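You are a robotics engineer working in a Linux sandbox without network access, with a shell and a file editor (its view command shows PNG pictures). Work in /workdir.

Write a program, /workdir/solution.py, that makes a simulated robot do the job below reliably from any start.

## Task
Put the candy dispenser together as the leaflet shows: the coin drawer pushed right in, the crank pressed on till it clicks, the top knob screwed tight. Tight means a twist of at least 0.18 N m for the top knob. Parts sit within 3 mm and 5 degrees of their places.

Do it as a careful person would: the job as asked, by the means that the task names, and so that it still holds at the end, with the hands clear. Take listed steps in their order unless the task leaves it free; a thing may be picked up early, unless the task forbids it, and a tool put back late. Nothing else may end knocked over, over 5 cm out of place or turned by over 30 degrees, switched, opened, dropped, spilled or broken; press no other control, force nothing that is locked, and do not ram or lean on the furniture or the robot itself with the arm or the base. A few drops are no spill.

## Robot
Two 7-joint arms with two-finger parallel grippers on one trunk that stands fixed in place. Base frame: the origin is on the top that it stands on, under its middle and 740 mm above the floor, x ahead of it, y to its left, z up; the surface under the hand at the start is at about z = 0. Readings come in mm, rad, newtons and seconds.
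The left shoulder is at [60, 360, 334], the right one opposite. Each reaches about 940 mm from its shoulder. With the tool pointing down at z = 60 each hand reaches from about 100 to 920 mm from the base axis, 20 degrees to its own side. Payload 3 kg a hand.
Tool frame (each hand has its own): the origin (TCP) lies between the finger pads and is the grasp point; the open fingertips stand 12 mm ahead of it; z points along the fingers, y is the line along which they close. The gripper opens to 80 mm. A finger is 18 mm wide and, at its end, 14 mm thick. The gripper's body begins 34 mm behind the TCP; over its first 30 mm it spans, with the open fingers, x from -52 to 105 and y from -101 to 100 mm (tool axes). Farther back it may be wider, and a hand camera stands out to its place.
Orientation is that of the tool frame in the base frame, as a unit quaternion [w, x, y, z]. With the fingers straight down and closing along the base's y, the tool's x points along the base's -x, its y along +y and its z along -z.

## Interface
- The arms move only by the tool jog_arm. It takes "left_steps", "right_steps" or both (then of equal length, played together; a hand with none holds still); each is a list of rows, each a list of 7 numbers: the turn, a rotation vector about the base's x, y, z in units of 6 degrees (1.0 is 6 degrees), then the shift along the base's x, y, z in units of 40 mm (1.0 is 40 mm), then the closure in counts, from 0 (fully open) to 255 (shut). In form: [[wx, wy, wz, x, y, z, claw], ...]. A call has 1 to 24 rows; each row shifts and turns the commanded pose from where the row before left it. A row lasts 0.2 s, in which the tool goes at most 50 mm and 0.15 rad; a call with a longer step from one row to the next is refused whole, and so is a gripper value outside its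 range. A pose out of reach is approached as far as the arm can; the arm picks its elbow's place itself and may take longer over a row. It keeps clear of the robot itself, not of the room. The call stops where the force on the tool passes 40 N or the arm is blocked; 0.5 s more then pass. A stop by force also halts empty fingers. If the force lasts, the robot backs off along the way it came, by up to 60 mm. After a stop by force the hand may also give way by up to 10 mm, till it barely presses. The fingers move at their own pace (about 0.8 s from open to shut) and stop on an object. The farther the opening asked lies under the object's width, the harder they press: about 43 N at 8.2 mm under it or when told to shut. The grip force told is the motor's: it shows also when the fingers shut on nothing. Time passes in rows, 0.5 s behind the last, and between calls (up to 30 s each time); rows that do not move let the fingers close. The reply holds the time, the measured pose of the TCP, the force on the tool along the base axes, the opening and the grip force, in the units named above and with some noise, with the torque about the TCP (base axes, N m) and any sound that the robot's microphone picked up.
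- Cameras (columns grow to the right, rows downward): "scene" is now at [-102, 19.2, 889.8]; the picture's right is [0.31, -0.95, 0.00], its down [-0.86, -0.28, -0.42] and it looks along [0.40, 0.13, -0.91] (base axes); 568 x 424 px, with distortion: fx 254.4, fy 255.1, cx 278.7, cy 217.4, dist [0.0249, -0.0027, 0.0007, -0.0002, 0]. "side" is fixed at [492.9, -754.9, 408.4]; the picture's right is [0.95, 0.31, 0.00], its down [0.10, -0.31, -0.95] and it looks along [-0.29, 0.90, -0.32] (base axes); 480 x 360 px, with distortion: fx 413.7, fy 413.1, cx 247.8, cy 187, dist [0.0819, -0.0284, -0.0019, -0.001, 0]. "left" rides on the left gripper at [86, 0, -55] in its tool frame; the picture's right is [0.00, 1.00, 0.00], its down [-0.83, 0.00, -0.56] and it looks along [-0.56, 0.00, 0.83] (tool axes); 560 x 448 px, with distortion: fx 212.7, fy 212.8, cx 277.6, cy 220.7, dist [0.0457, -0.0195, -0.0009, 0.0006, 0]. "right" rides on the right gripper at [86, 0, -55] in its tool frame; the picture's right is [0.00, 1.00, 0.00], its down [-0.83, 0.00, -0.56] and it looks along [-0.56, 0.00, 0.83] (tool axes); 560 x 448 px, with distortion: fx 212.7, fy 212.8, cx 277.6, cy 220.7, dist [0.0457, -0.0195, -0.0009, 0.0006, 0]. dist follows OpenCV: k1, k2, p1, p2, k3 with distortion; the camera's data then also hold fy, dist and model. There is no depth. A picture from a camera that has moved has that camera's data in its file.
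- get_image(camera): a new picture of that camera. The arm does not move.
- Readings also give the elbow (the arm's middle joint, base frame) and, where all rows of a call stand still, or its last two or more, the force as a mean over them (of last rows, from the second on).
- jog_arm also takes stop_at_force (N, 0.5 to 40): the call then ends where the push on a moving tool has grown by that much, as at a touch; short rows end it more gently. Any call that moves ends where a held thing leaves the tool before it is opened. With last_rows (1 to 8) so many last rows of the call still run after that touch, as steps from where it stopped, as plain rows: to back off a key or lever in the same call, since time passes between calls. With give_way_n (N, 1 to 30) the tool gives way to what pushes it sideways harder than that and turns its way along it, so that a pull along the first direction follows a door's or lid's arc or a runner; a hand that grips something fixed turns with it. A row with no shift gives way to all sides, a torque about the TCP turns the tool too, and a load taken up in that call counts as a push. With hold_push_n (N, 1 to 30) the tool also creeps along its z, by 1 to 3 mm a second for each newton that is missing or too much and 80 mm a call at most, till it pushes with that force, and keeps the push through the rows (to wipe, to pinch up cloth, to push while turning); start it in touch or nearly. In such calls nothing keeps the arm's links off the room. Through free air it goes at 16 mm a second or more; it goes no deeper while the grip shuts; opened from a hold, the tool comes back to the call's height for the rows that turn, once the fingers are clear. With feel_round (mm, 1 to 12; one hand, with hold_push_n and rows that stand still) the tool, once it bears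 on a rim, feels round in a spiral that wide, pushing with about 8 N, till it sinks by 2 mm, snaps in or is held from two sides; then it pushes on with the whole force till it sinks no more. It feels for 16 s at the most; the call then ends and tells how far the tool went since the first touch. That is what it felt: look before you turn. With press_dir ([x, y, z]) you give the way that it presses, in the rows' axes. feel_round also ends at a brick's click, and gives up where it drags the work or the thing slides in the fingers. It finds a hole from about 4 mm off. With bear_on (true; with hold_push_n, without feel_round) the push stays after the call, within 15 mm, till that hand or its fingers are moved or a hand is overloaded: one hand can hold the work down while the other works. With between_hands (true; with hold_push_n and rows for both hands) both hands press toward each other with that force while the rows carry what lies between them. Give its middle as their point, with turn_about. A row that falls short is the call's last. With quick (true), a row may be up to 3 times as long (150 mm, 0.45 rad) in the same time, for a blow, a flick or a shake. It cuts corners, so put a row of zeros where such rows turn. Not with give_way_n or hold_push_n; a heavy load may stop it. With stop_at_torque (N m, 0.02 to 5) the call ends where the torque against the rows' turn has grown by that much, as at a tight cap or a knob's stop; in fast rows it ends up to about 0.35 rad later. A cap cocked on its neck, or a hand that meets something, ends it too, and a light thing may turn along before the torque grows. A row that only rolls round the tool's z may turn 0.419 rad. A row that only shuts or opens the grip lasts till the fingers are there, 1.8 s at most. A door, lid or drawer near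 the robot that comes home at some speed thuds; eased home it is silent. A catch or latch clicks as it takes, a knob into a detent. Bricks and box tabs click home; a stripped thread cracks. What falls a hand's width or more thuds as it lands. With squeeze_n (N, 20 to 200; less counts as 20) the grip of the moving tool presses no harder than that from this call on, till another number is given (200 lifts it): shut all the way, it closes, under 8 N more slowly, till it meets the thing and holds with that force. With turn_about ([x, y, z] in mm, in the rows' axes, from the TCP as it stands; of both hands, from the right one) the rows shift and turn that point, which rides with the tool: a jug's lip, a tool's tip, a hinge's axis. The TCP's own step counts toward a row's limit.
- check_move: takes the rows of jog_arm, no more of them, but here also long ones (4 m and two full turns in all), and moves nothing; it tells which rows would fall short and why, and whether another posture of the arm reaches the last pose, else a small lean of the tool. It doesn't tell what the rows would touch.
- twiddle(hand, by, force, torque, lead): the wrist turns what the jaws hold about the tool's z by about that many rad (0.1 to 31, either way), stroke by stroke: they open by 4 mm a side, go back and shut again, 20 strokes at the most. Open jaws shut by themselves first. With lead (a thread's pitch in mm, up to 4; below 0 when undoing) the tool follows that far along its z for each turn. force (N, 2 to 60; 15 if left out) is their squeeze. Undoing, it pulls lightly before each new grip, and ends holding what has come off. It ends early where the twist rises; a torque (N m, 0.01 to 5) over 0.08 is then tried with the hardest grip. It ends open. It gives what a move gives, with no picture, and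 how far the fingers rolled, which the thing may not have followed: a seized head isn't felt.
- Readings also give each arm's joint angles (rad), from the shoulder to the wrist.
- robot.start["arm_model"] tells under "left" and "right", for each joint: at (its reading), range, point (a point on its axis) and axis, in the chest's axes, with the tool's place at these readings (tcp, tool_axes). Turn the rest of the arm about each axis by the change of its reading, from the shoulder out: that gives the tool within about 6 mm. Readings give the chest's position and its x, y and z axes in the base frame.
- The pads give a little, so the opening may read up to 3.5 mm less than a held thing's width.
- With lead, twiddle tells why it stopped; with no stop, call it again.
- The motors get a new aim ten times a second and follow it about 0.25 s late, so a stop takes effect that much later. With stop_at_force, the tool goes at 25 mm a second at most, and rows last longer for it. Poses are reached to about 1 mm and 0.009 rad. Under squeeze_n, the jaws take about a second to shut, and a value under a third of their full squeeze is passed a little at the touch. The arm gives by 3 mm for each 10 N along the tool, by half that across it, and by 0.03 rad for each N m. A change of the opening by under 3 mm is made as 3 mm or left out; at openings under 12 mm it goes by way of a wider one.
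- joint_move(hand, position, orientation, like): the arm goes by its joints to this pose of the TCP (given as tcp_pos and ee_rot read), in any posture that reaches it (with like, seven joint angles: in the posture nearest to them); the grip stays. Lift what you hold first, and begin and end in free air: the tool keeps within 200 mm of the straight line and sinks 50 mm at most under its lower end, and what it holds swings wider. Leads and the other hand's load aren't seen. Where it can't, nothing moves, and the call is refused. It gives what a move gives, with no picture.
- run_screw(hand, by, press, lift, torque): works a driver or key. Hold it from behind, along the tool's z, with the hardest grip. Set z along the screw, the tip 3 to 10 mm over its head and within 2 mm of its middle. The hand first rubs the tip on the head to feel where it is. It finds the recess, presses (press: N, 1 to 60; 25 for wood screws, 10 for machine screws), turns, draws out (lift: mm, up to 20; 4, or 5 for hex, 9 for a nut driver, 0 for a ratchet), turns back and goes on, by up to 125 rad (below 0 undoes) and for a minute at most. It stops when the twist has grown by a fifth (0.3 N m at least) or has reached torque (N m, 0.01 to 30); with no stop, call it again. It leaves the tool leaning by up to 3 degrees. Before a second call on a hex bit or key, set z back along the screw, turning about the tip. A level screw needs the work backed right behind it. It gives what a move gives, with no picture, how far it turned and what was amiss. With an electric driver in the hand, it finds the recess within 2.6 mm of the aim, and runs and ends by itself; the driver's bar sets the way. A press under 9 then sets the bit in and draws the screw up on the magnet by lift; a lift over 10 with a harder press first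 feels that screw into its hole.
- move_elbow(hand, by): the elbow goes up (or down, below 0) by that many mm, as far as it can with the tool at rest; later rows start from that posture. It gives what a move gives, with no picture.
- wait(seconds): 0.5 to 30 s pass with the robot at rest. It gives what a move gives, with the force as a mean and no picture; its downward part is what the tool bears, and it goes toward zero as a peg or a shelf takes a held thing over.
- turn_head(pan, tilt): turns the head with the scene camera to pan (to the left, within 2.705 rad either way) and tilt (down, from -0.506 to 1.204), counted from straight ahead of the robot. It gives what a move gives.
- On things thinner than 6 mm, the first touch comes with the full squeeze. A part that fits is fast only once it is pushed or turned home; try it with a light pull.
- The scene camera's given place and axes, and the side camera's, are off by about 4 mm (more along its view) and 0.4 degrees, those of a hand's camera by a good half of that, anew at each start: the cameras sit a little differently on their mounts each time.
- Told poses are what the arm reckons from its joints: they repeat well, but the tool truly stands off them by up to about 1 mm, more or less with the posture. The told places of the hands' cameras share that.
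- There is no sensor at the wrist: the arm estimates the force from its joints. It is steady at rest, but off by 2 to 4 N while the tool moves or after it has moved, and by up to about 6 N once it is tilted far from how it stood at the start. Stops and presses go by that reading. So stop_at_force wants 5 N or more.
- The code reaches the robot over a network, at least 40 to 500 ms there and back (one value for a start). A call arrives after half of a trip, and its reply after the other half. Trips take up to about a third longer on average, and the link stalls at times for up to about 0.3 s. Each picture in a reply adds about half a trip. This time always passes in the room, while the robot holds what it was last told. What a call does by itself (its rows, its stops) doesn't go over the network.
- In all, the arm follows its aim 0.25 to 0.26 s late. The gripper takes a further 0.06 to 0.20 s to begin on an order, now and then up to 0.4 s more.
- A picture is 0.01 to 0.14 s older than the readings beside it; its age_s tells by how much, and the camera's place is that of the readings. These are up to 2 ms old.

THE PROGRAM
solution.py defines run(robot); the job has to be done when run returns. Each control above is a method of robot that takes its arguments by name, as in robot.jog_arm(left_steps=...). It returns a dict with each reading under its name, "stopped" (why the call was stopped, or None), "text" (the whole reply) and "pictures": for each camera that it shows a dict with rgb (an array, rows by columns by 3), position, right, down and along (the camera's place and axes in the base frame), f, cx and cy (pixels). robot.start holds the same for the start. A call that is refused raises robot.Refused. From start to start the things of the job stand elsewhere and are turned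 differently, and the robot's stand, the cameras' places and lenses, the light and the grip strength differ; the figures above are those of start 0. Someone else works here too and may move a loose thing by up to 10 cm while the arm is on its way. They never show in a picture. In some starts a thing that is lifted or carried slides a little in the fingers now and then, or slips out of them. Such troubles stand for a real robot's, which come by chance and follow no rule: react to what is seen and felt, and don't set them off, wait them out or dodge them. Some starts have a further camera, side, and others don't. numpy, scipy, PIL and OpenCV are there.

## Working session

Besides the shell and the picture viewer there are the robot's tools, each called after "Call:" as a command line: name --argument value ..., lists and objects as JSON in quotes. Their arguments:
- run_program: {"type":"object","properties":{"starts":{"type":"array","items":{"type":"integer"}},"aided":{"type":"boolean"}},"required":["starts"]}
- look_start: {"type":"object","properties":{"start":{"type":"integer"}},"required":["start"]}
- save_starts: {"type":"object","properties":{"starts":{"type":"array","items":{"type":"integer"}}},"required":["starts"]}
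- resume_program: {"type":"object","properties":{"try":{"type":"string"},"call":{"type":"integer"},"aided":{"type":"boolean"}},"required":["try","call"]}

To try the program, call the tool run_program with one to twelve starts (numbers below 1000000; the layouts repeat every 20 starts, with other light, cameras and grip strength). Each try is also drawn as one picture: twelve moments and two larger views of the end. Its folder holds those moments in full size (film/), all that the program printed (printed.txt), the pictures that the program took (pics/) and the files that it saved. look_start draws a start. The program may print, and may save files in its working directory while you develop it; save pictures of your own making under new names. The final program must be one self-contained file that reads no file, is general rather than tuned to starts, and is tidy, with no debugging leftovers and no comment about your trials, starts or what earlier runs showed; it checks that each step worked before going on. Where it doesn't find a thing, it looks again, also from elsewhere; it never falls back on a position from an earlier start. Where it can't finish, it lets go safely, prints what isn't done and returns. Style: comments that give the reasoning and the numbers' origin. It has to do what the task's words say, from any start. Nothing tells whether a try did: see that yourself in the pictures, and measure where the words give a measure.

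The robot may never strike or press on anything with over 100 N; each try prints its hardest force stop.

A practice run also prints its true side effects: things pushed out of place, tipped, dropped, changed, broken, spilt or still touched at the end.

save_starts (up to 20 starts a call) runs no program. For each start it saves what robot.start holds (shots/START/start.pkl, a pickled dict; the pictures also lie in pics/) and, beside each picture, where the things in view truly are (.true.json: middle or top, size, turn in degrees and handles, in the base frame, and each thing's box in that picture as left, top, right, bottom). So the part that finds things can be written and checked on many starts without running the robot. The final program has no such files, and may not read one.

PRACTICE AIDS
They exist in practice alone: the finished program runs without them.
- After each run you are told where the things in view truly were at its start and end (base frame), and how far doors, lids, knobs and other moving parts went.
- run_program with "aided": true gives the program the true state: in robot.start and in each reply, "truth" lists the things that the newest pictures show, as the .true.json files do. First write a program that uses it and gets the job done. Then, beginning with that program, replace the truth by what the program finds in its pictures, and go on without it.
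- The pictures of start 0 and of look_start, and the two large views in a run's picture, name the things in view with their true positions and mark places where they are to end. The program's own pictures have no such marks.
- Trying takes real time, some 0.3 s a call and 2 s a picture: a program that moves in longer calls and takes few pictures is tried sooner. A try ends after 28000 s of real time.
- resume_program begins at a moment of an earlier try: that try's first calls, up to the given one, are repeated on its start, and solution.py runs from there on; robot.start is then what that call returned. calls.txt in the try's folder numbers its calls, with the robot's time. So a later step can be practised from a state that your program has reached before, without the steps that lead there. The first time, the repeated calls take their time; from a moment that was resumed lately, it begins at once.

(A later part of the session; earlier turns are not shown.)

```bash
cd /workdir && sed -i '/log("hollow"/d' src/60_survey.py && awk '$1>=55 && $1<=84' runs/090_start207/full.txt | cut -c1-230; sed -n '/STEP putting on the disp/,$p' runs/090_start207/log.txt | grep -v " find \|hollow\|fallen\|barred" | sed 's/hand would fall short//; s/another posture.*//' | cut -c1-230 | head -24
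```

```text
55.0 v4 joint_move right   | pos [289.4, -640.8, 469.9] F [0.1, 0.9, -0.5] M [0.01, -0.05, 0.13] gap 80.0 | 
57.7 v4 joint_move left   | pos [523.8, 284.6, 450.0] F [0.3, -0.7, 0.6] M [0.09, -0.06, -0.01] gap 80.0 | 
60.1 v4 joint_move left   | pos [309.4, -166.8, 332.4] F [0.2, 0.2, -0.1] M [0.01, 0.12, 0.04] gap 80.0 | 
62.1 v4 jog_arm left 3 rows d=[-0.6 -1.1 -0.4] claw 115  | pos [307.9, -169.0, 331.0] F [-0.1, -0.5, 0.1] M [0.2, 0.01, -0.06] gap 44.0 | 
64.1 v5 jog_arm left 6 rows d=[  2.3   0.3 -59. ] claw 115  | pos [310.7, -168.8, 272.8] F [-0.3, 0.7, 1.0] M [0.05, -0.06, -0.14] gap 44.0 | 
67.1 v5 jog_arm left 12 rows d=[ -0.5   0.1 -26.8] claw 115 {'stop_at_force': 8.0} | pos [310.5, -168.5, 246.1] F [-0.5, 0.1, -0.9] M [0.0, -0.12, -0.01] gap 44.0 | 
68.5 v5 jog_arm left 1 rows d=[0. 0. 0.] claw 255  | pos [310.9, -168.1, 245.8] F [2.0, 0.9, -0.4] M [-0.01, 0.07, 0.03] gap 6.0 | 
70.2 v5 jog_arm left 5 rows d=[-0.7 -0.6  8.2] claw 255  | pos [310.2, -169.4, 249.9] F [0.3, 0.7, -12.2] M [0.1, 0.15, -0.06] gap 6.0 | 
71.5 v5 jog_arm left 4 rows d=[-0.   0.7  4.1] claw 255  | pos [310.0, -168.1, 257.8] F [0.0, -0.3, -12.7] M [0.24, 0.21, -0.16] gap 6.0 | 
72.3 v5 jog_arm left 1 rows d=[-0.2  0.6  3.8] claw 255  | pos [310.0, -167.7, 261.9] F [0.9, 0.8, -12.9] M [-0.03, 0.09, -0.26] gap 6.0 | 
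75.6 v5 jog_arm left 13 rows d=[-75.   42.7  -7.9] claw 255  | pos [237.0, -127.0, 265.0] F [4.7, -0.6, 19.1] M [-0.09, -0.26, -0.21] gap 8.0 | 
79.1 v5 jog_arm left 13 rows d=[ -2.   2. -19.] claw 255  | pos [234.4, -126.8, 255.2] F [-2.4, -1.8, -2.1] M [0.12, 0.37, -0.12] gap 6.2 | stopped in row 13 (left hand): the force on the tool passed its limit at 41 N (the reading
80.5 v5 jog_arm left 4 rows d=[0. 0. 0.] claw 255 {'hold_push_n': 4.0, 'press_dir': [-0.0, -0.0, -1.0]} | pos [235.5, -127.8, 254.8] F [-0.5, -4.6, 3.9] M [-0.07, 0.26, -0.07] gap 5.8 | 
82.6 v5 jog_arm left 1 rows d=[0. 0. 0.] claw 115  | pos [235.0, -128.3, 254.5] F [0.6, -0.3, 1.4] M [0.14, -0.01, -0.08] gap 43.8 | 
 931/369 v63 STEP putting on the dispensing wheel
 939/373 v63    > check left [  72.  -129.    24.7] head 146 lean 15 [ 1.1 -0.1  0.3  2.1  0.2  1.3  0.8] left : row 3, 4 (row 3: the arm would meet the other arm; short by 254.0 mm and 0.0 rad; 
 946/373 v63    > check left [  72.  -129.    24.6] head -34 lean -14 [ 1.1 -0.1  0.4  2.1  0.2  1.3 -2.4] left : row 3, 4 (row 3: the arm would meet the other arm; short by 163.0 mm and 0.0 rad; 
 946/373 v63 SETBACK no arm can get there [d12]
 969/379 v64    > check left [  75.  -129.    24.7] head 146 lean 15 [ 1.5 -0.1 -0.   2.1  0.2  1.3  0.8] left : row 3, 4 (row 3: the arm would meet the other arm; short by 249.0 mm and 0.0 rad; 
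 975/380 v64    > check left [  75.  -129.    24.6] head -34 lean -14 [ 1.4 -0.1  0.1  2.1  0.2  1.3 -2.3] left : row 3, 4 (row 3: the arm would meet the other arm; short by 165.0 mm and 0.0 rad; 
 975/380 v64 SETBACK no arm can get there [d15]
 999/382 v65    > check left [  20.4 -129.   181.9] head 180 lean 34 [ 1.1 -0.1  0.4  2.3  0.7  1.2  1.1] left : row 2 (row 2: the arm would meet the other arm; short by 109.0 mm and 0.0 rad; 
1003/383 v65    > check left [  20.4 -129.   181.9] head 180 lean 34 [ 0.4 -0.2  1.   2.2  0.8  1.3  1. ] left : row 2 (row 2: the arm would meet the other arm; short by 111.0 mm and 0.0 rad; 
1007/383 v65    > check left [  20.4 -129.   181.9] head 180 lean 34 [ 1.7 -0.1 -0.3  2.3  0.6  1.2  1.2] left : row 2 (row 2: the arm would meet the other arm; short by 109.0 mm and 0.0 rad; 
1037/393 v68 lies wheel 0 0 | true-est [ 1.1  1.7 -0. ] yaw 0
1061/396 v68    > check left [  76.9 -130.7   24.6] head -35 lean -14 [ 1.9 -0.1 -0.4  2.1  0.1  1.3 -2.3] left : row 3, 4 (row 3: the arm would meet the other arm; short by 171.0 mm and 0.0 rad; 
1061/396 v68 SETBACK no arm can get there [d20]
1104/403 v73    > check left [  17.4 -129.   181.9] head 180 lean 34 [ 0.8 -0.2  0.6  2.3  0.7  1.2  1.1] left : row 2 (row 2: the arm would meet the other arm; short by 106.0 mm and 0.0 rad; 
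1107/403 v73    > check left [  17.4 -129.   181.9] head 180 lean 34 [ 1.4 -0.1  0.1  2.3  0.7  1.2  1.1] left : row 2 (row 2: the arm would meet the other arm; short by 105.0 mm and 0.0 rad; 
1137/413 v76 lies wheel 0 0 | true-est [ 1.7  1.5 -0. ] yaw 0
1137/417 v76 SETBACK no arm can get there [d23]
1193/429 v80 lies wheel 0 0 | true-est [1.6 1.5 0. ] yaw 0
1193/434 v80 SETBACK no arm can get there [d24]
1222/436 v81    > check left [  20.4 -129.   181.9] head 180 lean 34 [ 0.1 -0.5  1.2  2.2  1.   1.5  0.9] left : row 2 (row 2: the arm would meet the other arm; short by 109.0 mm and 0.0 rad; 
1255/449 v84 lies wheel 0 0 | true-est [1.8 1.4 0. ] yaw 0
1255/453 v84 SETBACK no arm can get there [d26]
1320/470 v92 lies wheel 0 0 | true-est [1.3 1.2 0. ] yaw 0
1320/474 v92 SETBACK no arm can get there [d27]
```

```bash
cd /workdir && ls && wc -l src/* && cat final.sh build.sh && cat dev/dump.py
```

```text
__pycache__
build.sh
dev
final.sh
old
pics
runs
shots
solution.py
src
start0
   102 src/10_basics.py
   370 src/20_edges.py
   238 src/25_shapes.py
   225 src/27_finding.py
   162 src/30_arms.py
   396 src/40_motion.py
   109 src/50_rig.py
   283 src/60_survey.py
   191 src/70_grips.py
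   161 src/75_plans.py
   106 src/77_station.py
   181 src/80_steps.py
   138 src/85_front.py
   277 src/87_stack.py
    85 src/90_run.py
  3024 total
#!/bin/bash
cd /workdir; cat src/*.py | grep -v '#DBG' > solution.py; python3 -c "import ast;ast.parse(open('solution.py').read())"
#!/bin/bash
cd /workdir; cat src/*.py "$@" > solution.py; python3 -c "import ast;ast.parse(open('solution.py').read())"
exec(open('/workdir/dev/vis.py').read())
import time
def log(*a,**k): print(*a)
class Stub:
    class Refused(Exception): pass
def load(f):
    d=pickle.load(open('/workdir/runs/'+f+'.pkl','rb')); r=Stub(); r.start=d['start']; g=Rig(r); g.reply=d['reply']
    for k in('places','built','missing','table','setbacks'): setattr(g,k,d[k])
    for a,m in zip(g.arms,d['arms']): a.__dict__.update(m)
    return g,d['plan']
```

```bash
cd /workdir && cat src/30_arms.py src/40_motion.py
```

```text
# ---------------------------------------------------------------------------
# The arms' geometry and the room that they have
# ---------------------------------------------------------------------------

class Chain:
    """An arm's joints. Every method takes many postures at once."""

    # Balls that cover the links, measured in pictures of the arm: the joint at whose
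    # point they are anchored, their offsets along the axes of two joints, their radius.
    LINKS = (
        [(1, 1, side, 2, 0, 60) for side in (-72, 0, 72)]                  # shoulder
        + [(1, 2, out, 2, 0, 60) for out in (100, 190, 280)]               # upper arm
        + [(3, 3, side, 2, 0, 60) for side in (-55, 55)]                   # elbow
        + [(5, 4, -back, 5, 0, 60) for back in (380, 300, 220)]            # forearm
        + [(5, 4, -back, 5, side, size) for back, size in ((140, 42), (70, 46), (0, 54)) for side in (-72, 0, 72)]
        + [(6, 6, -back, 5, 0, 52) for back in (75, 120)])                 # wrist
    SHOULDER, UPPER, WRIST = slice(0, 3), slice(0, 11), slice(17, None)
    SIZES = np.array([link[-1] for link in LINKS], float)

    def __init__(self, start, hand):
        model = start["arm_model"][hand]
        chest = pose(start["chest position"], np.array(start["chest axes"], float).T)
        self.rest = np.array(model["at"], float)
        self.low, self.high = np.array(model["range"], float).T
        self.points = carry(chest, model["point"])
        self.axes = unit(np.array(model["axis"], float) @ chest[:3, :3].T)
        self.tool = chest @ pose(model["tcp"], Rotation.from_matrix(np.array(model["tool_axes"]).T).as_matrix())
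        self.sense = np.sign(self.axes[0, 2])   # the two arms count their rolling joints in opposite senses
        self.cross = np.array([[[0, -z, y], [z, 0, -x], [-y, x, 0]] for x, y, z in self.axes])

    def frames(self, joints):
        """The tool's poses, and a point and the direction of each joint's axis."""
        change = np.atleast_2d(joints) - self.rest
        count = len(change)
        rotation, shift = np.broadcast_to(np.eye(3), (count, 3, 3)), np.zeros((count, 3))
        points, axes = np.empty((count, 7, 3)), np.empty((count, 7, 3))
        for j, cross in enumerate(self.cross):
            points[:, j], axes[:, j] = rotation @ self.points[j] + shift, rotation @ self.axes[j]
            angle = change[:, j, None, None]
            rotation = rotation @ (np.eye(3) + np.sin(angle) * cross + (1 - np.cos(angle)) * (cross @ cross))
            shift = points[:, j] - rotation @ self.points[j]
        tools = np.zeros((count, 4, 4))
        tools[:, :3, :3], tools[:, :3, 3] = rotation @ self.tool[:3, :3], rotation @ self.tool[:3, 3] + shift
        tools[:, 3, 3] = 1.0
        return tools, points, axes

    def solve(self, goals, joints, rounds, ease=0.0):
        """Joints that reach the goals with the least motion, as jog_arm finds them.

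        Also gives what is left of the way and how freely the tool can move there.
        With `ease`, the spare freedom is used to keep the joints off their limits.
        """
        lever = 300.0   # mm that count as much as a radian
        for step in range(rounds + 1):
            tools, points, axes = self.frames(joints)
            swing = goals[..., :3, :3] @ tools[:, :3, :3].transpose(0, 2, 1)
            sine = (swing - swing.transpose(0, 2, 1))[:, [2, 0, 1], [1, 2, 0]] / 2
            angle = np.arctan2(np.linalg.norm(sine, axis=1), (np.trace(swing, axis1=1, axis2=2) - 1) / 2)
            error = np.concatenate([(goals[..., :3, 3] - tools[:, :3, 3]) / lever,
                                    angle[:, None] * unit(sine + 1e-8)], 1)
            size = np.linalg.norm(error, axis=1)
            columns = np.concatenate([np.cross(axes, tools[:, None, :3, 3] - points) / lever, axes], 2)
            square = columns.transpose(0, 2, 1) @ columns
            if step == rounds:
                return joints, size, np.sqrt(np.maximum(np.linalg.eigvalsh(square)[:, 0], 0.0))
            share = (2 * joints - self.low - self.high) / (self.high - self.low)
            drift = -ease * share ** 3 * (step < rounds - 4)
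            error = error * np.minimum(1.0, 0.5 / np.maximum(size, 1e-9))[:, None] - (drift[:, None] @ columns)[:, 0]
            move = (columns @ np.linalg.solve(square + 1e-3 * np.eye(6), error[..., None]))[..., 0]
            joints = np.clip(joints + move + drift, self.low, self.high)

    def balls(self, joints):
        _, points, axes = self.frames(joints)
        axes[:, ::2] *= self.sense
        return np.stack([points[:, anchor] + first * axes[:, i] + second * axes[:, j]
                         for anchor, i, first, j, second, _ in self.LINKS], 1)

    def seeds(self, position):
        """Postures to start a search from: the elbow up or to either side, the wrist every way."""
        towards = self.sense * bearing(position - self.points[1])
        return np.clip([[towards + elbow, 0.4, -elbow, 2.0, roll, bend, twist]
                        for elbow in (-0.9, 0.0, 0.9)
                        for roll, bend in ((0.0, 1.0), (1.6, 1.3), (-1.6, 1.3))
                        for twist in (-2.4, 0.8)], self.low, self.high)


def hand_balls(gap):
    """Balls that cover the hand (rows of x, y, z, radius in the tool frame); the first six are the fingers."""
    return np.array(
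        [(0, side * (gap / 2 + y), z, 10) for y, z in ((7, 2), (14, -12), (19, -27)) for side in (-1, 1)]
        + [(0, y, -52, 24) for y in np.linspace(-84, 84, 7)] + [(0, y, -80, 33) for y in np.linspace(-70, 70, 5)]
        + [(-40, -8, -56, 17), (-40, 8, -56, 17), (-38, 0, -84, 22)]      # the plate on its back
        + [(90, -9, -64, 21), (90, 9, -64, 21), (58, 0, -82, 24)]         # the camera on its bracket
        + [(0, 0, -135, 48), (58, 0, -142, 34), (-58, 0, -142, 34)], float)


def block(frame, half=(0.0, 0.0), radius=0.0, top=0.0, middle=(0.0, 0.0)):
    """An upright box with rounded corners that stands on the table: a row for `room_left`."""
    x, y, _ = carry(frame, [*middle, 0.0])
    return x, y, bearing(frame[:3, 0]), *half, radius, top


def past_corner(first, second):
    """The distance from a square corner, given those from its two faces; below 0 within it."""
    return np.hypot(np.maximum(first, 0.0), np.maximum(second, 0.0)) + np.minimum(np.maximum(first, second), 0.0)


def room_left(centres, radii, blocks, enough=80.0):
    """The least distance from any of the balls (last axis but one) to any of the blocks, unless that is ample."""
    least = np.full(centres.shape[:-1], 1e3)
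    xs, ys, lowest = centres[..., 0].copy(), centres[..., 1].copy(), centres[..., 2] - radii
    for x, y, angle, half_x, half_y, radius, top in blocks:
        reach = enough + np.max(radii) + radius + math.hypot(half_x, half_y)
        near = np.nonzero((lowest < top + 60.0) & (np.abs(xs - x) < reach) & (np.abs(ys - y) < reach))
        cos, sin, east, north = math.cos(angle), math.sin(angle), xs[near] - x, ys[near] - y
        beside = past_corner(np.abs(cos * east + sin * north) - half_x, np.abs(cos * north - sin * east) - half_y)
        least[near] = np.minimum(least[near], past_corner(beside - radius, centres[..., 2][near] - top))
    return (least - radii).min(-1)


def ball_gap(centres, radii, others, other_radii):
    """The least distance between two sets of balls."""
    square = ((centres ** 2).sum(-1)[..., :, None] + (others ** 2).sum(-1)[..., None, :]
              - 2 * centres @ np.swapaxes(others, -1, -2))
    return (np.sqrt(np.maximum(square, 0.0)) - radii[:, None] - other_radii).min((-1, -2))


def robot_blocks(chains):
    """The camera mast (foot, plate and the pole that leans back) and the arms' feet and columns."""
    origin = pose()
    blocks = [block(origin, radius=60, top=50), block(origin, (100, 35), 2, 112, (-25, 0))]
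    blocks += [block(origin, radius=32, top=z, middle=(25 - 0.21 * z, 0)) for z in (250, 400, 550, 700, 950)]
    for chain in chains:
        foot = pose(chain.points[0])
        blocks += [block(foot, radius=57, top=330), block(foot, (55, 75), 20, 60, (-80, 0))]
        blocks += [block(foot, (30, 0), radius, top, (-30, 0)) for radius, top in ((72, 45), (66, 90), (60, 140))]
    return blocks


def shunned_balls(chains):
    """What the robot keeps its hands out of round the arms' feet, as check_move tells it to about 2 mm."""
    feet = [chain.points[0] for chain in chains]
    offsets = ((5, 6, 67, 97), (5, 6, 119, 93), (0, 0, 225, 86), (-79, -6, 71, 93))
    balls = np.array([(foot[0] + ahead, foot[1] - inward * np.sign(foot[1]), z, radius)
                      for foot in feet for ahead, inward, z, radius in offsets])
    return balls[:, :3], balls[:, 3]


def behind_blocks(points, eye, blocks):
    """Which of the points any of the blocks holds or hides from `eye`."""
    hidden = np.zeros(len(points), bool)
    for x, y, angle, half_x, half_y, radius, top in blocks:
        to_block = inverse(pose([x, y, 0.0], spin(angle)))
        local, source = carry(to_block, points), carry(to_block, eye)
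        if half_x or half_y:
            corner = np.array([half_x + radius, half_y + radius, top])
            hidden |= behind_box(local, source, -corner, corner)
        else:
            hidden |= behind_drum(local, source, radius, 0.0, top)
    return hidden


# ---------------------------------------------------------------------------
# Planning and making moves
# ---------------------------------------------------------------------------

SAFE_HEIGHT = 320.0   # nothing on the table, the finished dispenser included, is higher than 290 mm

# mm a row of 0.2 s. A touch at 10 mm/s jolts with up to 40 N, so nothing is met faster.
FAST, BRISK, SLOW, CREEP = 42.0, 24.0, 8.0, 1.5
NO_LOAD = np.zeros((0, 4))


def sample_ways(ways):
    """Poses along ways that have equally many corners: an array of ways by poses."""
    corners = np.array(ways)
    samples = [corners[:, 0]]
    for start, end in zip(corners.swapaxes(0, 1), corners.swapaxes(0, 1)[1:]):
        shift, swing = (end - start)[:, :3, 3], turn_vector(end[:, :3, :3] @ start[:, :3, :3].swapaxes(1, 2))
        count = math.ceil(max(np.linalg.norm(shift, axis=1).max() / 45.0,
                              np.linalg.norm(swing, axis=1).max() / 0.3, 0.1))
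        for share in np.arange(1, count + 1) / count:
            samples.append(start.copy())
            samples[-1][:, :3, 3] += share * shift
            samples[-1][:, :3, :3] = turn(share * swing) @ start[:, :3, :3]
    return np.stack(samples, 1)


def place_balls(tools, balls):
    return tools[..., None, :3, 3] + balls[:, :3] @ np.swapaxes(tools[..., :3, :3], -1, -2)


def load_balls(name, frame):
    """The balls that cover a part at that pose."""
    balls = PARTS[name].balls
    return np.column_stack([carry(frame, balls[:, :3]), balls[:, 3]])


def overhead(tool, load=NO_LOAD):
    """The pose straight above at which the hand and its load clear everything on the table."""
    balls = np.concatenate([hand_balls(80.0), load])
    lowest = (carry(tool, balls[:, :3])[:, 2] - balls[:, 3]).min()
    return shifted(tool, max(SAFE_HEIGHT - lowest, 0.0) * UP)


class Plan:
    """A way for an arm, with the postures along it. `index` tells which of the ways offered it is."""

    def __init__(self, arm, index, way, path, cost):
        self.arm, self.index, self.way, self.path, self.cost = arm, index, way, path, cost
        self.grip = self.twin = self.goal = None   # what the way is for; set by whoever offered it


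class Arm:
    def __init__(self, rig, name):
        self.rig, self.name = rig, name
        self.chain = Chain(rig.reply, name)
        self.parkings = self.find_parkings()
        self.mount = MOUNT
        self.set_gap(self.gap)
        self.holds, self.held = None, None   # the name of what it holds, and that thing's pose in the tool frame
        self.width, self.came_from = 0.0, None   # the opening with which that was taken, and where it lay
        self.way_back = []                   # poses that lead back to free air, should a step fail
        self.barred = []                     # postures that the robot would not go to in the present step

    def reading(self, key):
        return np.array(self.rig.reply[f"{self.name}_{key}"], float)

    @property
    def tool(self):
        return pose(self.reading("tcp_pos"), Rotation.from_quat(np.roll(self.reading("ee_rot"), -1)).as_matrix())

    @property
    def joints(self):
        return self.reading("joint angles")

    @property
    def gap(self):
        return float(self.reading("finger_gap"))

    @property
    def force(self):
        return self.reading("wrist_force")

    @property
    def load(self):
        return load_balls(self.holds, self.held) if self.holds in PARTS else NO_LOAD

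    @property
    def aloft(self):
        return apart(self.tool, overhead(self.tool, self.load))[0] < 25.0

    @property
    def other(self):
        return next(arm for arm in self.rig.arms if arm is not self)

    def balls(self, joints=None):
        """The centres and radii of the balls that cover the arm, its hand and its load, in one posture or many."""
        joints = self.joints if joints is None else joints
        hand = np.concatenate([hand_balls(self.gap), self.load])
        centres = np.concatenate([self.chain.balls(joints), place_balls(self.chain.frames(joints)[0], hand)], 1)
        return centres.reshape(-1, 3), np.tile(np.concatenate([Chain.SIZES, hand[:, 3]]), len(centres))

    def room_from(self, postures, centres, radii):
        """For each of the postures, how far it is from these balls."""
        own, sizes = self.balls(postures)
        return ball_gap(own.reshape(len(postures), -1, 3), sizes[:len(sizes) // len(postures)], centres, radii)

    # The margins below allow for the coarse balls and for things being known to about 5 mm.

    def hand_room(self, tools, gap, load, blocks):
        """How much room the hand has at these poses."""
        hand = np.concatenate([hand_balls(gap), load])
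        centres = place_balls(tools, hand)
        margin = np.full(len(hand), 7.0)
        margin[:6] = margin[len(hand) - len(load):] = 3.0
        leeway = min(max(self.rig.setbacks - 2, 0), 5)   # a part that fell against something leaves less
        body = slice(6, len(hand) - len(load))
        over_table = (centres[..., body, 2] - hand[body, 3]).min(-1)
        return np.min([room_left(centres, hand[:, 3] + margin - leeway, blocks), 10.0 * over_table,
                       room_left(centres, hand[:, 3] + 3.0, self.rig.fixed)], 0)

    def berth(self, tools, gap):
        """How far the hand stays out of what the robot shuns. It gives the fingertips 5 mm more."""
        hand = hand_balls(gap)[:-3]
        return ball_gap(place_balls(tools, hand), hand[:, 3] + 5.0 * (np.arange(len(hand)) < 2), *self.rig.shunned)

    def link_room(self, joints, gap, load, blocks, other):
        """How much room the links have in these postures, and the hand against the links of both arms."""
        links, sizes = self.chain.balls(joints), Chain.SIZES
        hand = np.concatenate([hand_balls(gap), load])
        centres = place_balls(self.chain.frames(joints)[0], hand)
        moving, wrist = slice(Chain.SHOULDER.stop, None), Chain.WRIST
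        return np.min([
            room_left(links[:, moving], sizes[moving] + 12.0, blocks),
            room_left(links[:, 6:], sizes[6:] + 5.0, self.rig.fixed),
            (links[..., 2] - sizes).min(1) - 15.0,
            ball_gap(centres, hand[:, 3], links[:, Chain.UPPER], sizes[Chain.UPPER]) - 8.0,
            ball_gap(links[:, wrist], sizes[wrist], links[:, Chain.SHOULDER], sizes[Chain.SHOULDER]) - 5.0,
            ball_gap(np.concatenate([links, centres], 1), np.concatenate([sizes, hand[:, 3]]), *other) - 15.0], 0)

    def plans(self, ways, gap, load, blocks, other, tall=(), here=False):
        """Those of the ways that the arm can follow, the best first; with `here`, from its present posture.

        The whole arm keeps off `blocks` and the balls `other`; only the hand may come close to `tall`.
        """
        if not len(ways):
            return []
        poses = sample_ways(ways)
        hand_room, berth = self.hand_room(poses, gap, load, blocks).min(1), self.berth(poses, gap).min(1)
        blocks = blocks + list(tall)
        open_ways = np.flatnonzero((hand_room >= 0) & (berth > -2.0))
        if not len(open_ways):
            return []
        seeds = [self.joints[None] if here else np.vstack([self.joints, self.chain.seeds(poses[k, -1, :3, 3])])
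                 for k in open_ways]
        index = np.repeat(open_ways, [len(group) for group in seeds])
        joints = np.concatenate(seeds)
        # The posture is chosen where the way is deepest, and followed back to the beginning.
        order = list(range(poses.shape[1]))
        if not here:
            deepest = int(np.argmin(poses[open_ways[0], :, 2, 3]))
            joints = self.chain.solve(poses[index, deepest], joints, 24, ease=0.15)[0]
            for step in order[deepest::-1]:
                joints = self.chain.solve(poses[index, step], joints, 2)[0]
        path, room = np.zeros((len(index), 0, 7)), hand_room[index]
        slack, freedom = np.full(len(index), 9.0), np.full(len(index), 9.0)
        for step in order:
            joints, error, free = self.chain.solve(poses[index, step], joints, 2)
            slack = np.minimum(slack, np.minimum(joints - self.chain.low, self.chain.high - joints).min(1))
            freedom = np.minimum(freedom, free)
            room = np.minimum(room, self.link_room(joints, gap, load, blocks, other))
            keep = (error < 0.01) & (slack > 0.06) & (freedom > 0.07) & (room >= 0)
            path = np.concatenate([path, joints[:, None]], 1)
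            index, path, joints, slack, freedom, room = (
                item[keep] for item in (index, path, joints, slack, freedom, room))
            if not len(index):
                return []
        cost = (2.0 * np.maximum(1 - room / 30.0, 0) ** 2 + 3.0 * np.maximum(1 - slack / 0.45, 0) ** 2
                + 3.0 * np.maximum(1 - freedom / 0.25, 0) ** 2 + 0.08 * np.linalg.norm(path[:, 0] - self.joints, axis=1)
                + np.maximum(10.0 - berth[index], 0.0) ** 2 / 20.0)
        found = []
        for k in np.argsort(cost):
            known = any(plan.index == index[k] and np.abs(plan.path[0] - path[k, 0]).max() < 0.6 for plan in found)
            if not known and not self.is_barred(path[k]):
                found.append(Plan(self, int(index[k]), ways[index[k]], path[k], float(cost[k])))
        return found

    def is_barred(self, path):
        return any(np.abs(path[-1] - joints).max() < 0.25 for joints in self.barred)

    def row(self, shift=(0.0, 0.0, 0.0), swing=(0.0, 0.0, 0.0)):
        return [*(np.array(swing) / (6 * DEG)).tolist(), *(np.array(shift) / 40.0).tolist(), self.claw]

    def rows(self, start, end, pace):
        shift, swing = end[:3, 3] - start[:3, 3], turn_vector(end[:3, :3] @ start[:3, :3].T)
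        count = max(1, math.ceil(max(np.linalg.norm(shift) / pace,
                                     np.linalg.norm(swing) / min(0.14, max(pace / 250.0, 0.02)))))
        return [self.row(shift / count, swing / count)] * count

    def jog(self, rows, **options):
        """Play the rows; tells why they were stopped, or None."""
        for first in range(0, len(rows), 24):
            self.rig.call("jog_arm", **{f"{self.name}_steps": rows[first:first + 24]}, **options)
            if self.rig.reply["stopped"]:
                break
        return self.rig.reply["stopped"]

    def follow(self, *goals, pace=FAST, rest=0, gently=0.0):
        """Go through the poses on straight lines, slowly for the first `gently` mm.

        `rest` rows at the end let the arm come to rest.
        """
        rows, start = [], self.tool
        if gently:
            start = between(start, goals[0], min(gently / max(apart(start, goals[0])[0], 1.0), 1.0))
            rows = self.rows(self.tool, start, SLOW)
        for goal in goals:
            rows += self.rows(start, goal, pace) + [self.row()]   # a still row keeps the corner from being cut
            start = goal
        stopped = self.jog(rows[:-1] + [self.row()] * rest)
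        distance, angle = apart(self.tool, start)
        if stopped or distance > 12.0 or angle > 0.1:
            raise Trouble(f"the {self.name} hand did not get where it was sent")

    def advance(self, goal, **options):
        """Go on to a pose, and remember the way back."""
        if apart(self.tool, goal)[0] > 5.0:
            self.way_back.insert(0, self.tool)
            self.follow(goal, **options)

    def settle(self, goal, pace=SLOW):
        """Go to a pose as exactly as the joints' friction allows."""
        self.follow(goal, pace=pace, rest=2)
        owed = np.zeros(3)   # the corrections that the hand has not followed
        for _ in range(3):
            if np.all(np.less(apart(self.tool, goal), (0.6, 0.006))):
                break
            self.follow(goal, pace=pace, rest=2)
            owed += (goal - self.tool)[:3, 3]
            if np.linalg.norm(owed) > 1.8:   # it bears on something, and would jump once that is gone
                self.jog([self.row(-owed)])
                break

    def feel(self, shift, force, pace):
        """Creep by `shift` till something is met; tells whether it was."""
        return bool(self.jog(self.rows(pose(), pose(shift), pace) + [self.row()], stop_at_force=force))

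    def creep(self, goal, force=6.0, pace=CREEP):
        """Creep to a pose; gives how far short of it something was met, or 0.

        The force reading wavers by 4 N, so a touch counts only once it comes twice at the same place.
        """
        short = math.inf
        for _ in range(5):
            if not self.feel(goal[:3, 3] - self.tool[:3, 3], force, pace):
                return 0.0
            before, short = short, apart(self.tool, goal)[0]
            if before - short < 1.0:
                break
        return short

    def set_gap(self, gap):
        """The opening to take on during the next move."""
        self.claw = float(np.clip(255.0 * (1 - gap / 80.0), 0.0, 255.0))

    def grip(self, gap):
        self.set_gap(gap)
        self.jog([self.row()])

    def seize(self, name, width):
        """Shut the jaws on a thing of that width; tells whether they did. The pads give by up to 3.5 mm."""
        self.grip(0.0)
        if max(width - 5.0, 0.4) < self.gap < width + 3.0:
            self.holds, self.width = name, self.gap
        return self.holds == name

    def relax(self, way):
        """Ease a push that way. The arm is springy, and would jump ahead as the jaws open."""
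        self.jog([self.row()] * 4, hold_push_n=4.0, press_dir=way.tolist())

    def release(self):
        self.holds = None
        self.grip(self.gap + 18.0)

    def postures(self, goals):
        """The postures that the arm will pass when it follows these poses."""
        path = [self.joints[None]]
        for goal in sample_ways([[self.tool, *goals]])[0]:
            path.append(self.chain.solve(goal, path[-1], 2)[0])
        return np.concatenate(path)

    def back_off(self):
        """Go back the way that the hand came, and up till it clears everything."""
        way = self.way_back + [overhead((self.way_back or [self.tool])[-1], self.load)]
        if max(apart(self.tool, stop)[0] for stop in way) > 5.0:
            self.rig.make_room(self, self.postures(way))
            legs = list(zip([self.tool, *way], way))
            try:
                self.follow(*way, gently=24.0)
            finally:   # should it stop on the way, what lies behind it is not gone again
                detours = [sum(apart(self.tool, end)[0] for end in leg) - apart(*leg)[0] for leg in legs]
                self.way_back = way[np.argmin(detours):]
        self.way_back = []

    def can_follow(self, goals):
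        """Whether the robot itself expects to get along these poses."""
        poses = [self.tool, *goals]
        rows = [self.row(end[:3, 3] - start[:3, 3], turn_vector(end[:3, :3] @ start[:3, :3].T))
                for start, end in zip(poses, poses[1:])]
        return "would fall short" not in self.rig.robot.check_move(**{f"{self.name}_steps": rows})["text"]

    def free_room(self, joints):
        """How much room the whole arm has in these postures."""
        tools, blocks = self.chain.frames(joints)[0], self.rig.blocks()
        return np.min([self.hand_room(tools, self.gap, self.load, blocks), self.berth(tools, self.gap) + 12.0,
                       self.link_room(joints, self.gap, self.load, blocks, self.other.balls())], 0)

    def routes(self, goal, count=120, spread=0.7):
        """Postures to pass on the way to `goal` such that the arm keeps well clear of everything, the best first."""
        start = self.joints
        random = np.random.default_rng(0).normal(size=(count, 7)) * np.linspace(0.0, spread, count)[:, None]
        vias = np.clip((start + goal) / 2 + random, self.chain.low + 0.2, self.chain.high - 0.2)
        share = np.linspace(0.0, 1.0, 14)[:, None]
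        paths = np.concatenate([start + share * (vias[:, None] - start),
                                goal + share[::-1] * (vias[:, None] - goal)], 1)
        room = self.free_room(paths.reshape(-1, 7)).reshape(len(vias), -1)
        tools = self.chain.frames(paths.reshape(-1, 7))[0][:, :3, 3].reshape(len(vias), -1, 3)
        # Near its ends the way needs no more room than they have themselves.
        wanted = np.minimum(np.minimum(room[0, 0] + 150 * np.abs(paths - start).max(2),
                                       room[0, -1] + 150 * np.abs(paths - goal).max(2)) - 3.0, 22.0)
        ends = tools[0, [0, -1]]
        within = ((tools > np.minimum(ends.min(0), [150, -650, 330]) - 40)
                  & (tools < np.maximum(ends.max(0), [700, 650, 750]) + 40))   # the hand stays over the table
        length = np.linalg.norm(vias - start, axis=1) + np.linalg.norm(vias - goal, axis=1)
        good = np.flatnonzero((room >= wanted).all(1) & within.all((1, 2)))
        return [vias[k] if k else None for k in good[np.argsort(length[good])]]

    def swing(self, goal):
        """Go straight in the joints.

        joint_move allows only so much of an arc, and finds some postures only from near by.
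        """
        tools = self.chain.frames(self.joints + np.linspace(0.0, 1.0, 11)[:, None] * (goal - self.joints))[0]
        places = tools[:, :3, 3]
        chord = places[0] + np.linspace(0.0, 1.0, 11)[:, None] * (places[-1] - places[0])
        halve = np.linalg.norm(places - chord, axis=1).max() > 150.0 or places[:, 2].min() < chord[:, 2].min() - 35.0
        try:
            if not halve:
                self.rig.call("joint_move", hand=self.name, position=places[-1].tolist(), like=goal.tolist(),
                              orientation=np.roll(Rotation.from_matrix(tools[-1, :3, :3]).as_quat(), 1).tolist())
        except self.rig.robot.Refused:
            halve = np.abs(self.joints - goal).max() > 0.25
            if not halve:
                raise
        if halve:
            self.swing((self.joints + goal) / 2)
            self.swing(goal)
        elif self.rig.reply["stopped"] or np.abs(self.joints - goal).max() > 0.5:
            raise Trouble(f"the {self.name} arm did not get where it was sent")

    def travel(self, goal):
        """Go to a posture through free air; tells whether that was possible."""
        for attempt in range(4):
            if np.abs(self.joints - goal).max() < 0.02:
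                return True
            routes = self.routes(goal) or self.routes(goal, 900, 1.1)
            if len(routes) <= attempt:
                return False
            try:
                if routes[attempt] is not None:
                    self.swing(routes[attempt])
                self.swing(goal)
                return True
            except self.rig.robot.Refused:
                log("refused", self.name, self.joints, routes[attempt], goal, str(__import__("sys").exc_info()[1])[:200])  #DBG
                continue   # the robot's own check is stricter in places: take another route
        return False

    def find_parkings(self):
        """Postures that hold the hand high beside the work, with the shoulder turned every way."""
        side = np.sign(self.chain.points[0, 1])
        goal = tool_pose([290.0, side * 640.0, 470.0], -side * 130 * DEG)
        turns = np.linspace(-2.4, 2.4, 13)
        seeds = np.array([[first, -0.5 * math.cos(first + 0.9), -0.9 - first, 2.3, 0.0, 1.3, 0.0] for first in turns])
        joints, error, _ = self.chain.solve(goal, np.clip(seeds, self.chain.low, self.chain.high), 30)
        slack = np.minimum(joints - self.chain.low, self.chain.high - joints).min(1)
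        return joints[(error < 0.01) & (slack > 0.2)]

    def look(self):
        view = View(self.rig.picture(self.name), self.tool @ self.mount, self.tool, self.gap)
        return view.past(np.column_stack(self.other.balls()))

    def past_load(self, view):
        """The view with what the hand holds counted as being in the way."""
        return view.past(load_balls(self.holds, view.tool @ self.held)) if self.holds in PARTS else view
```

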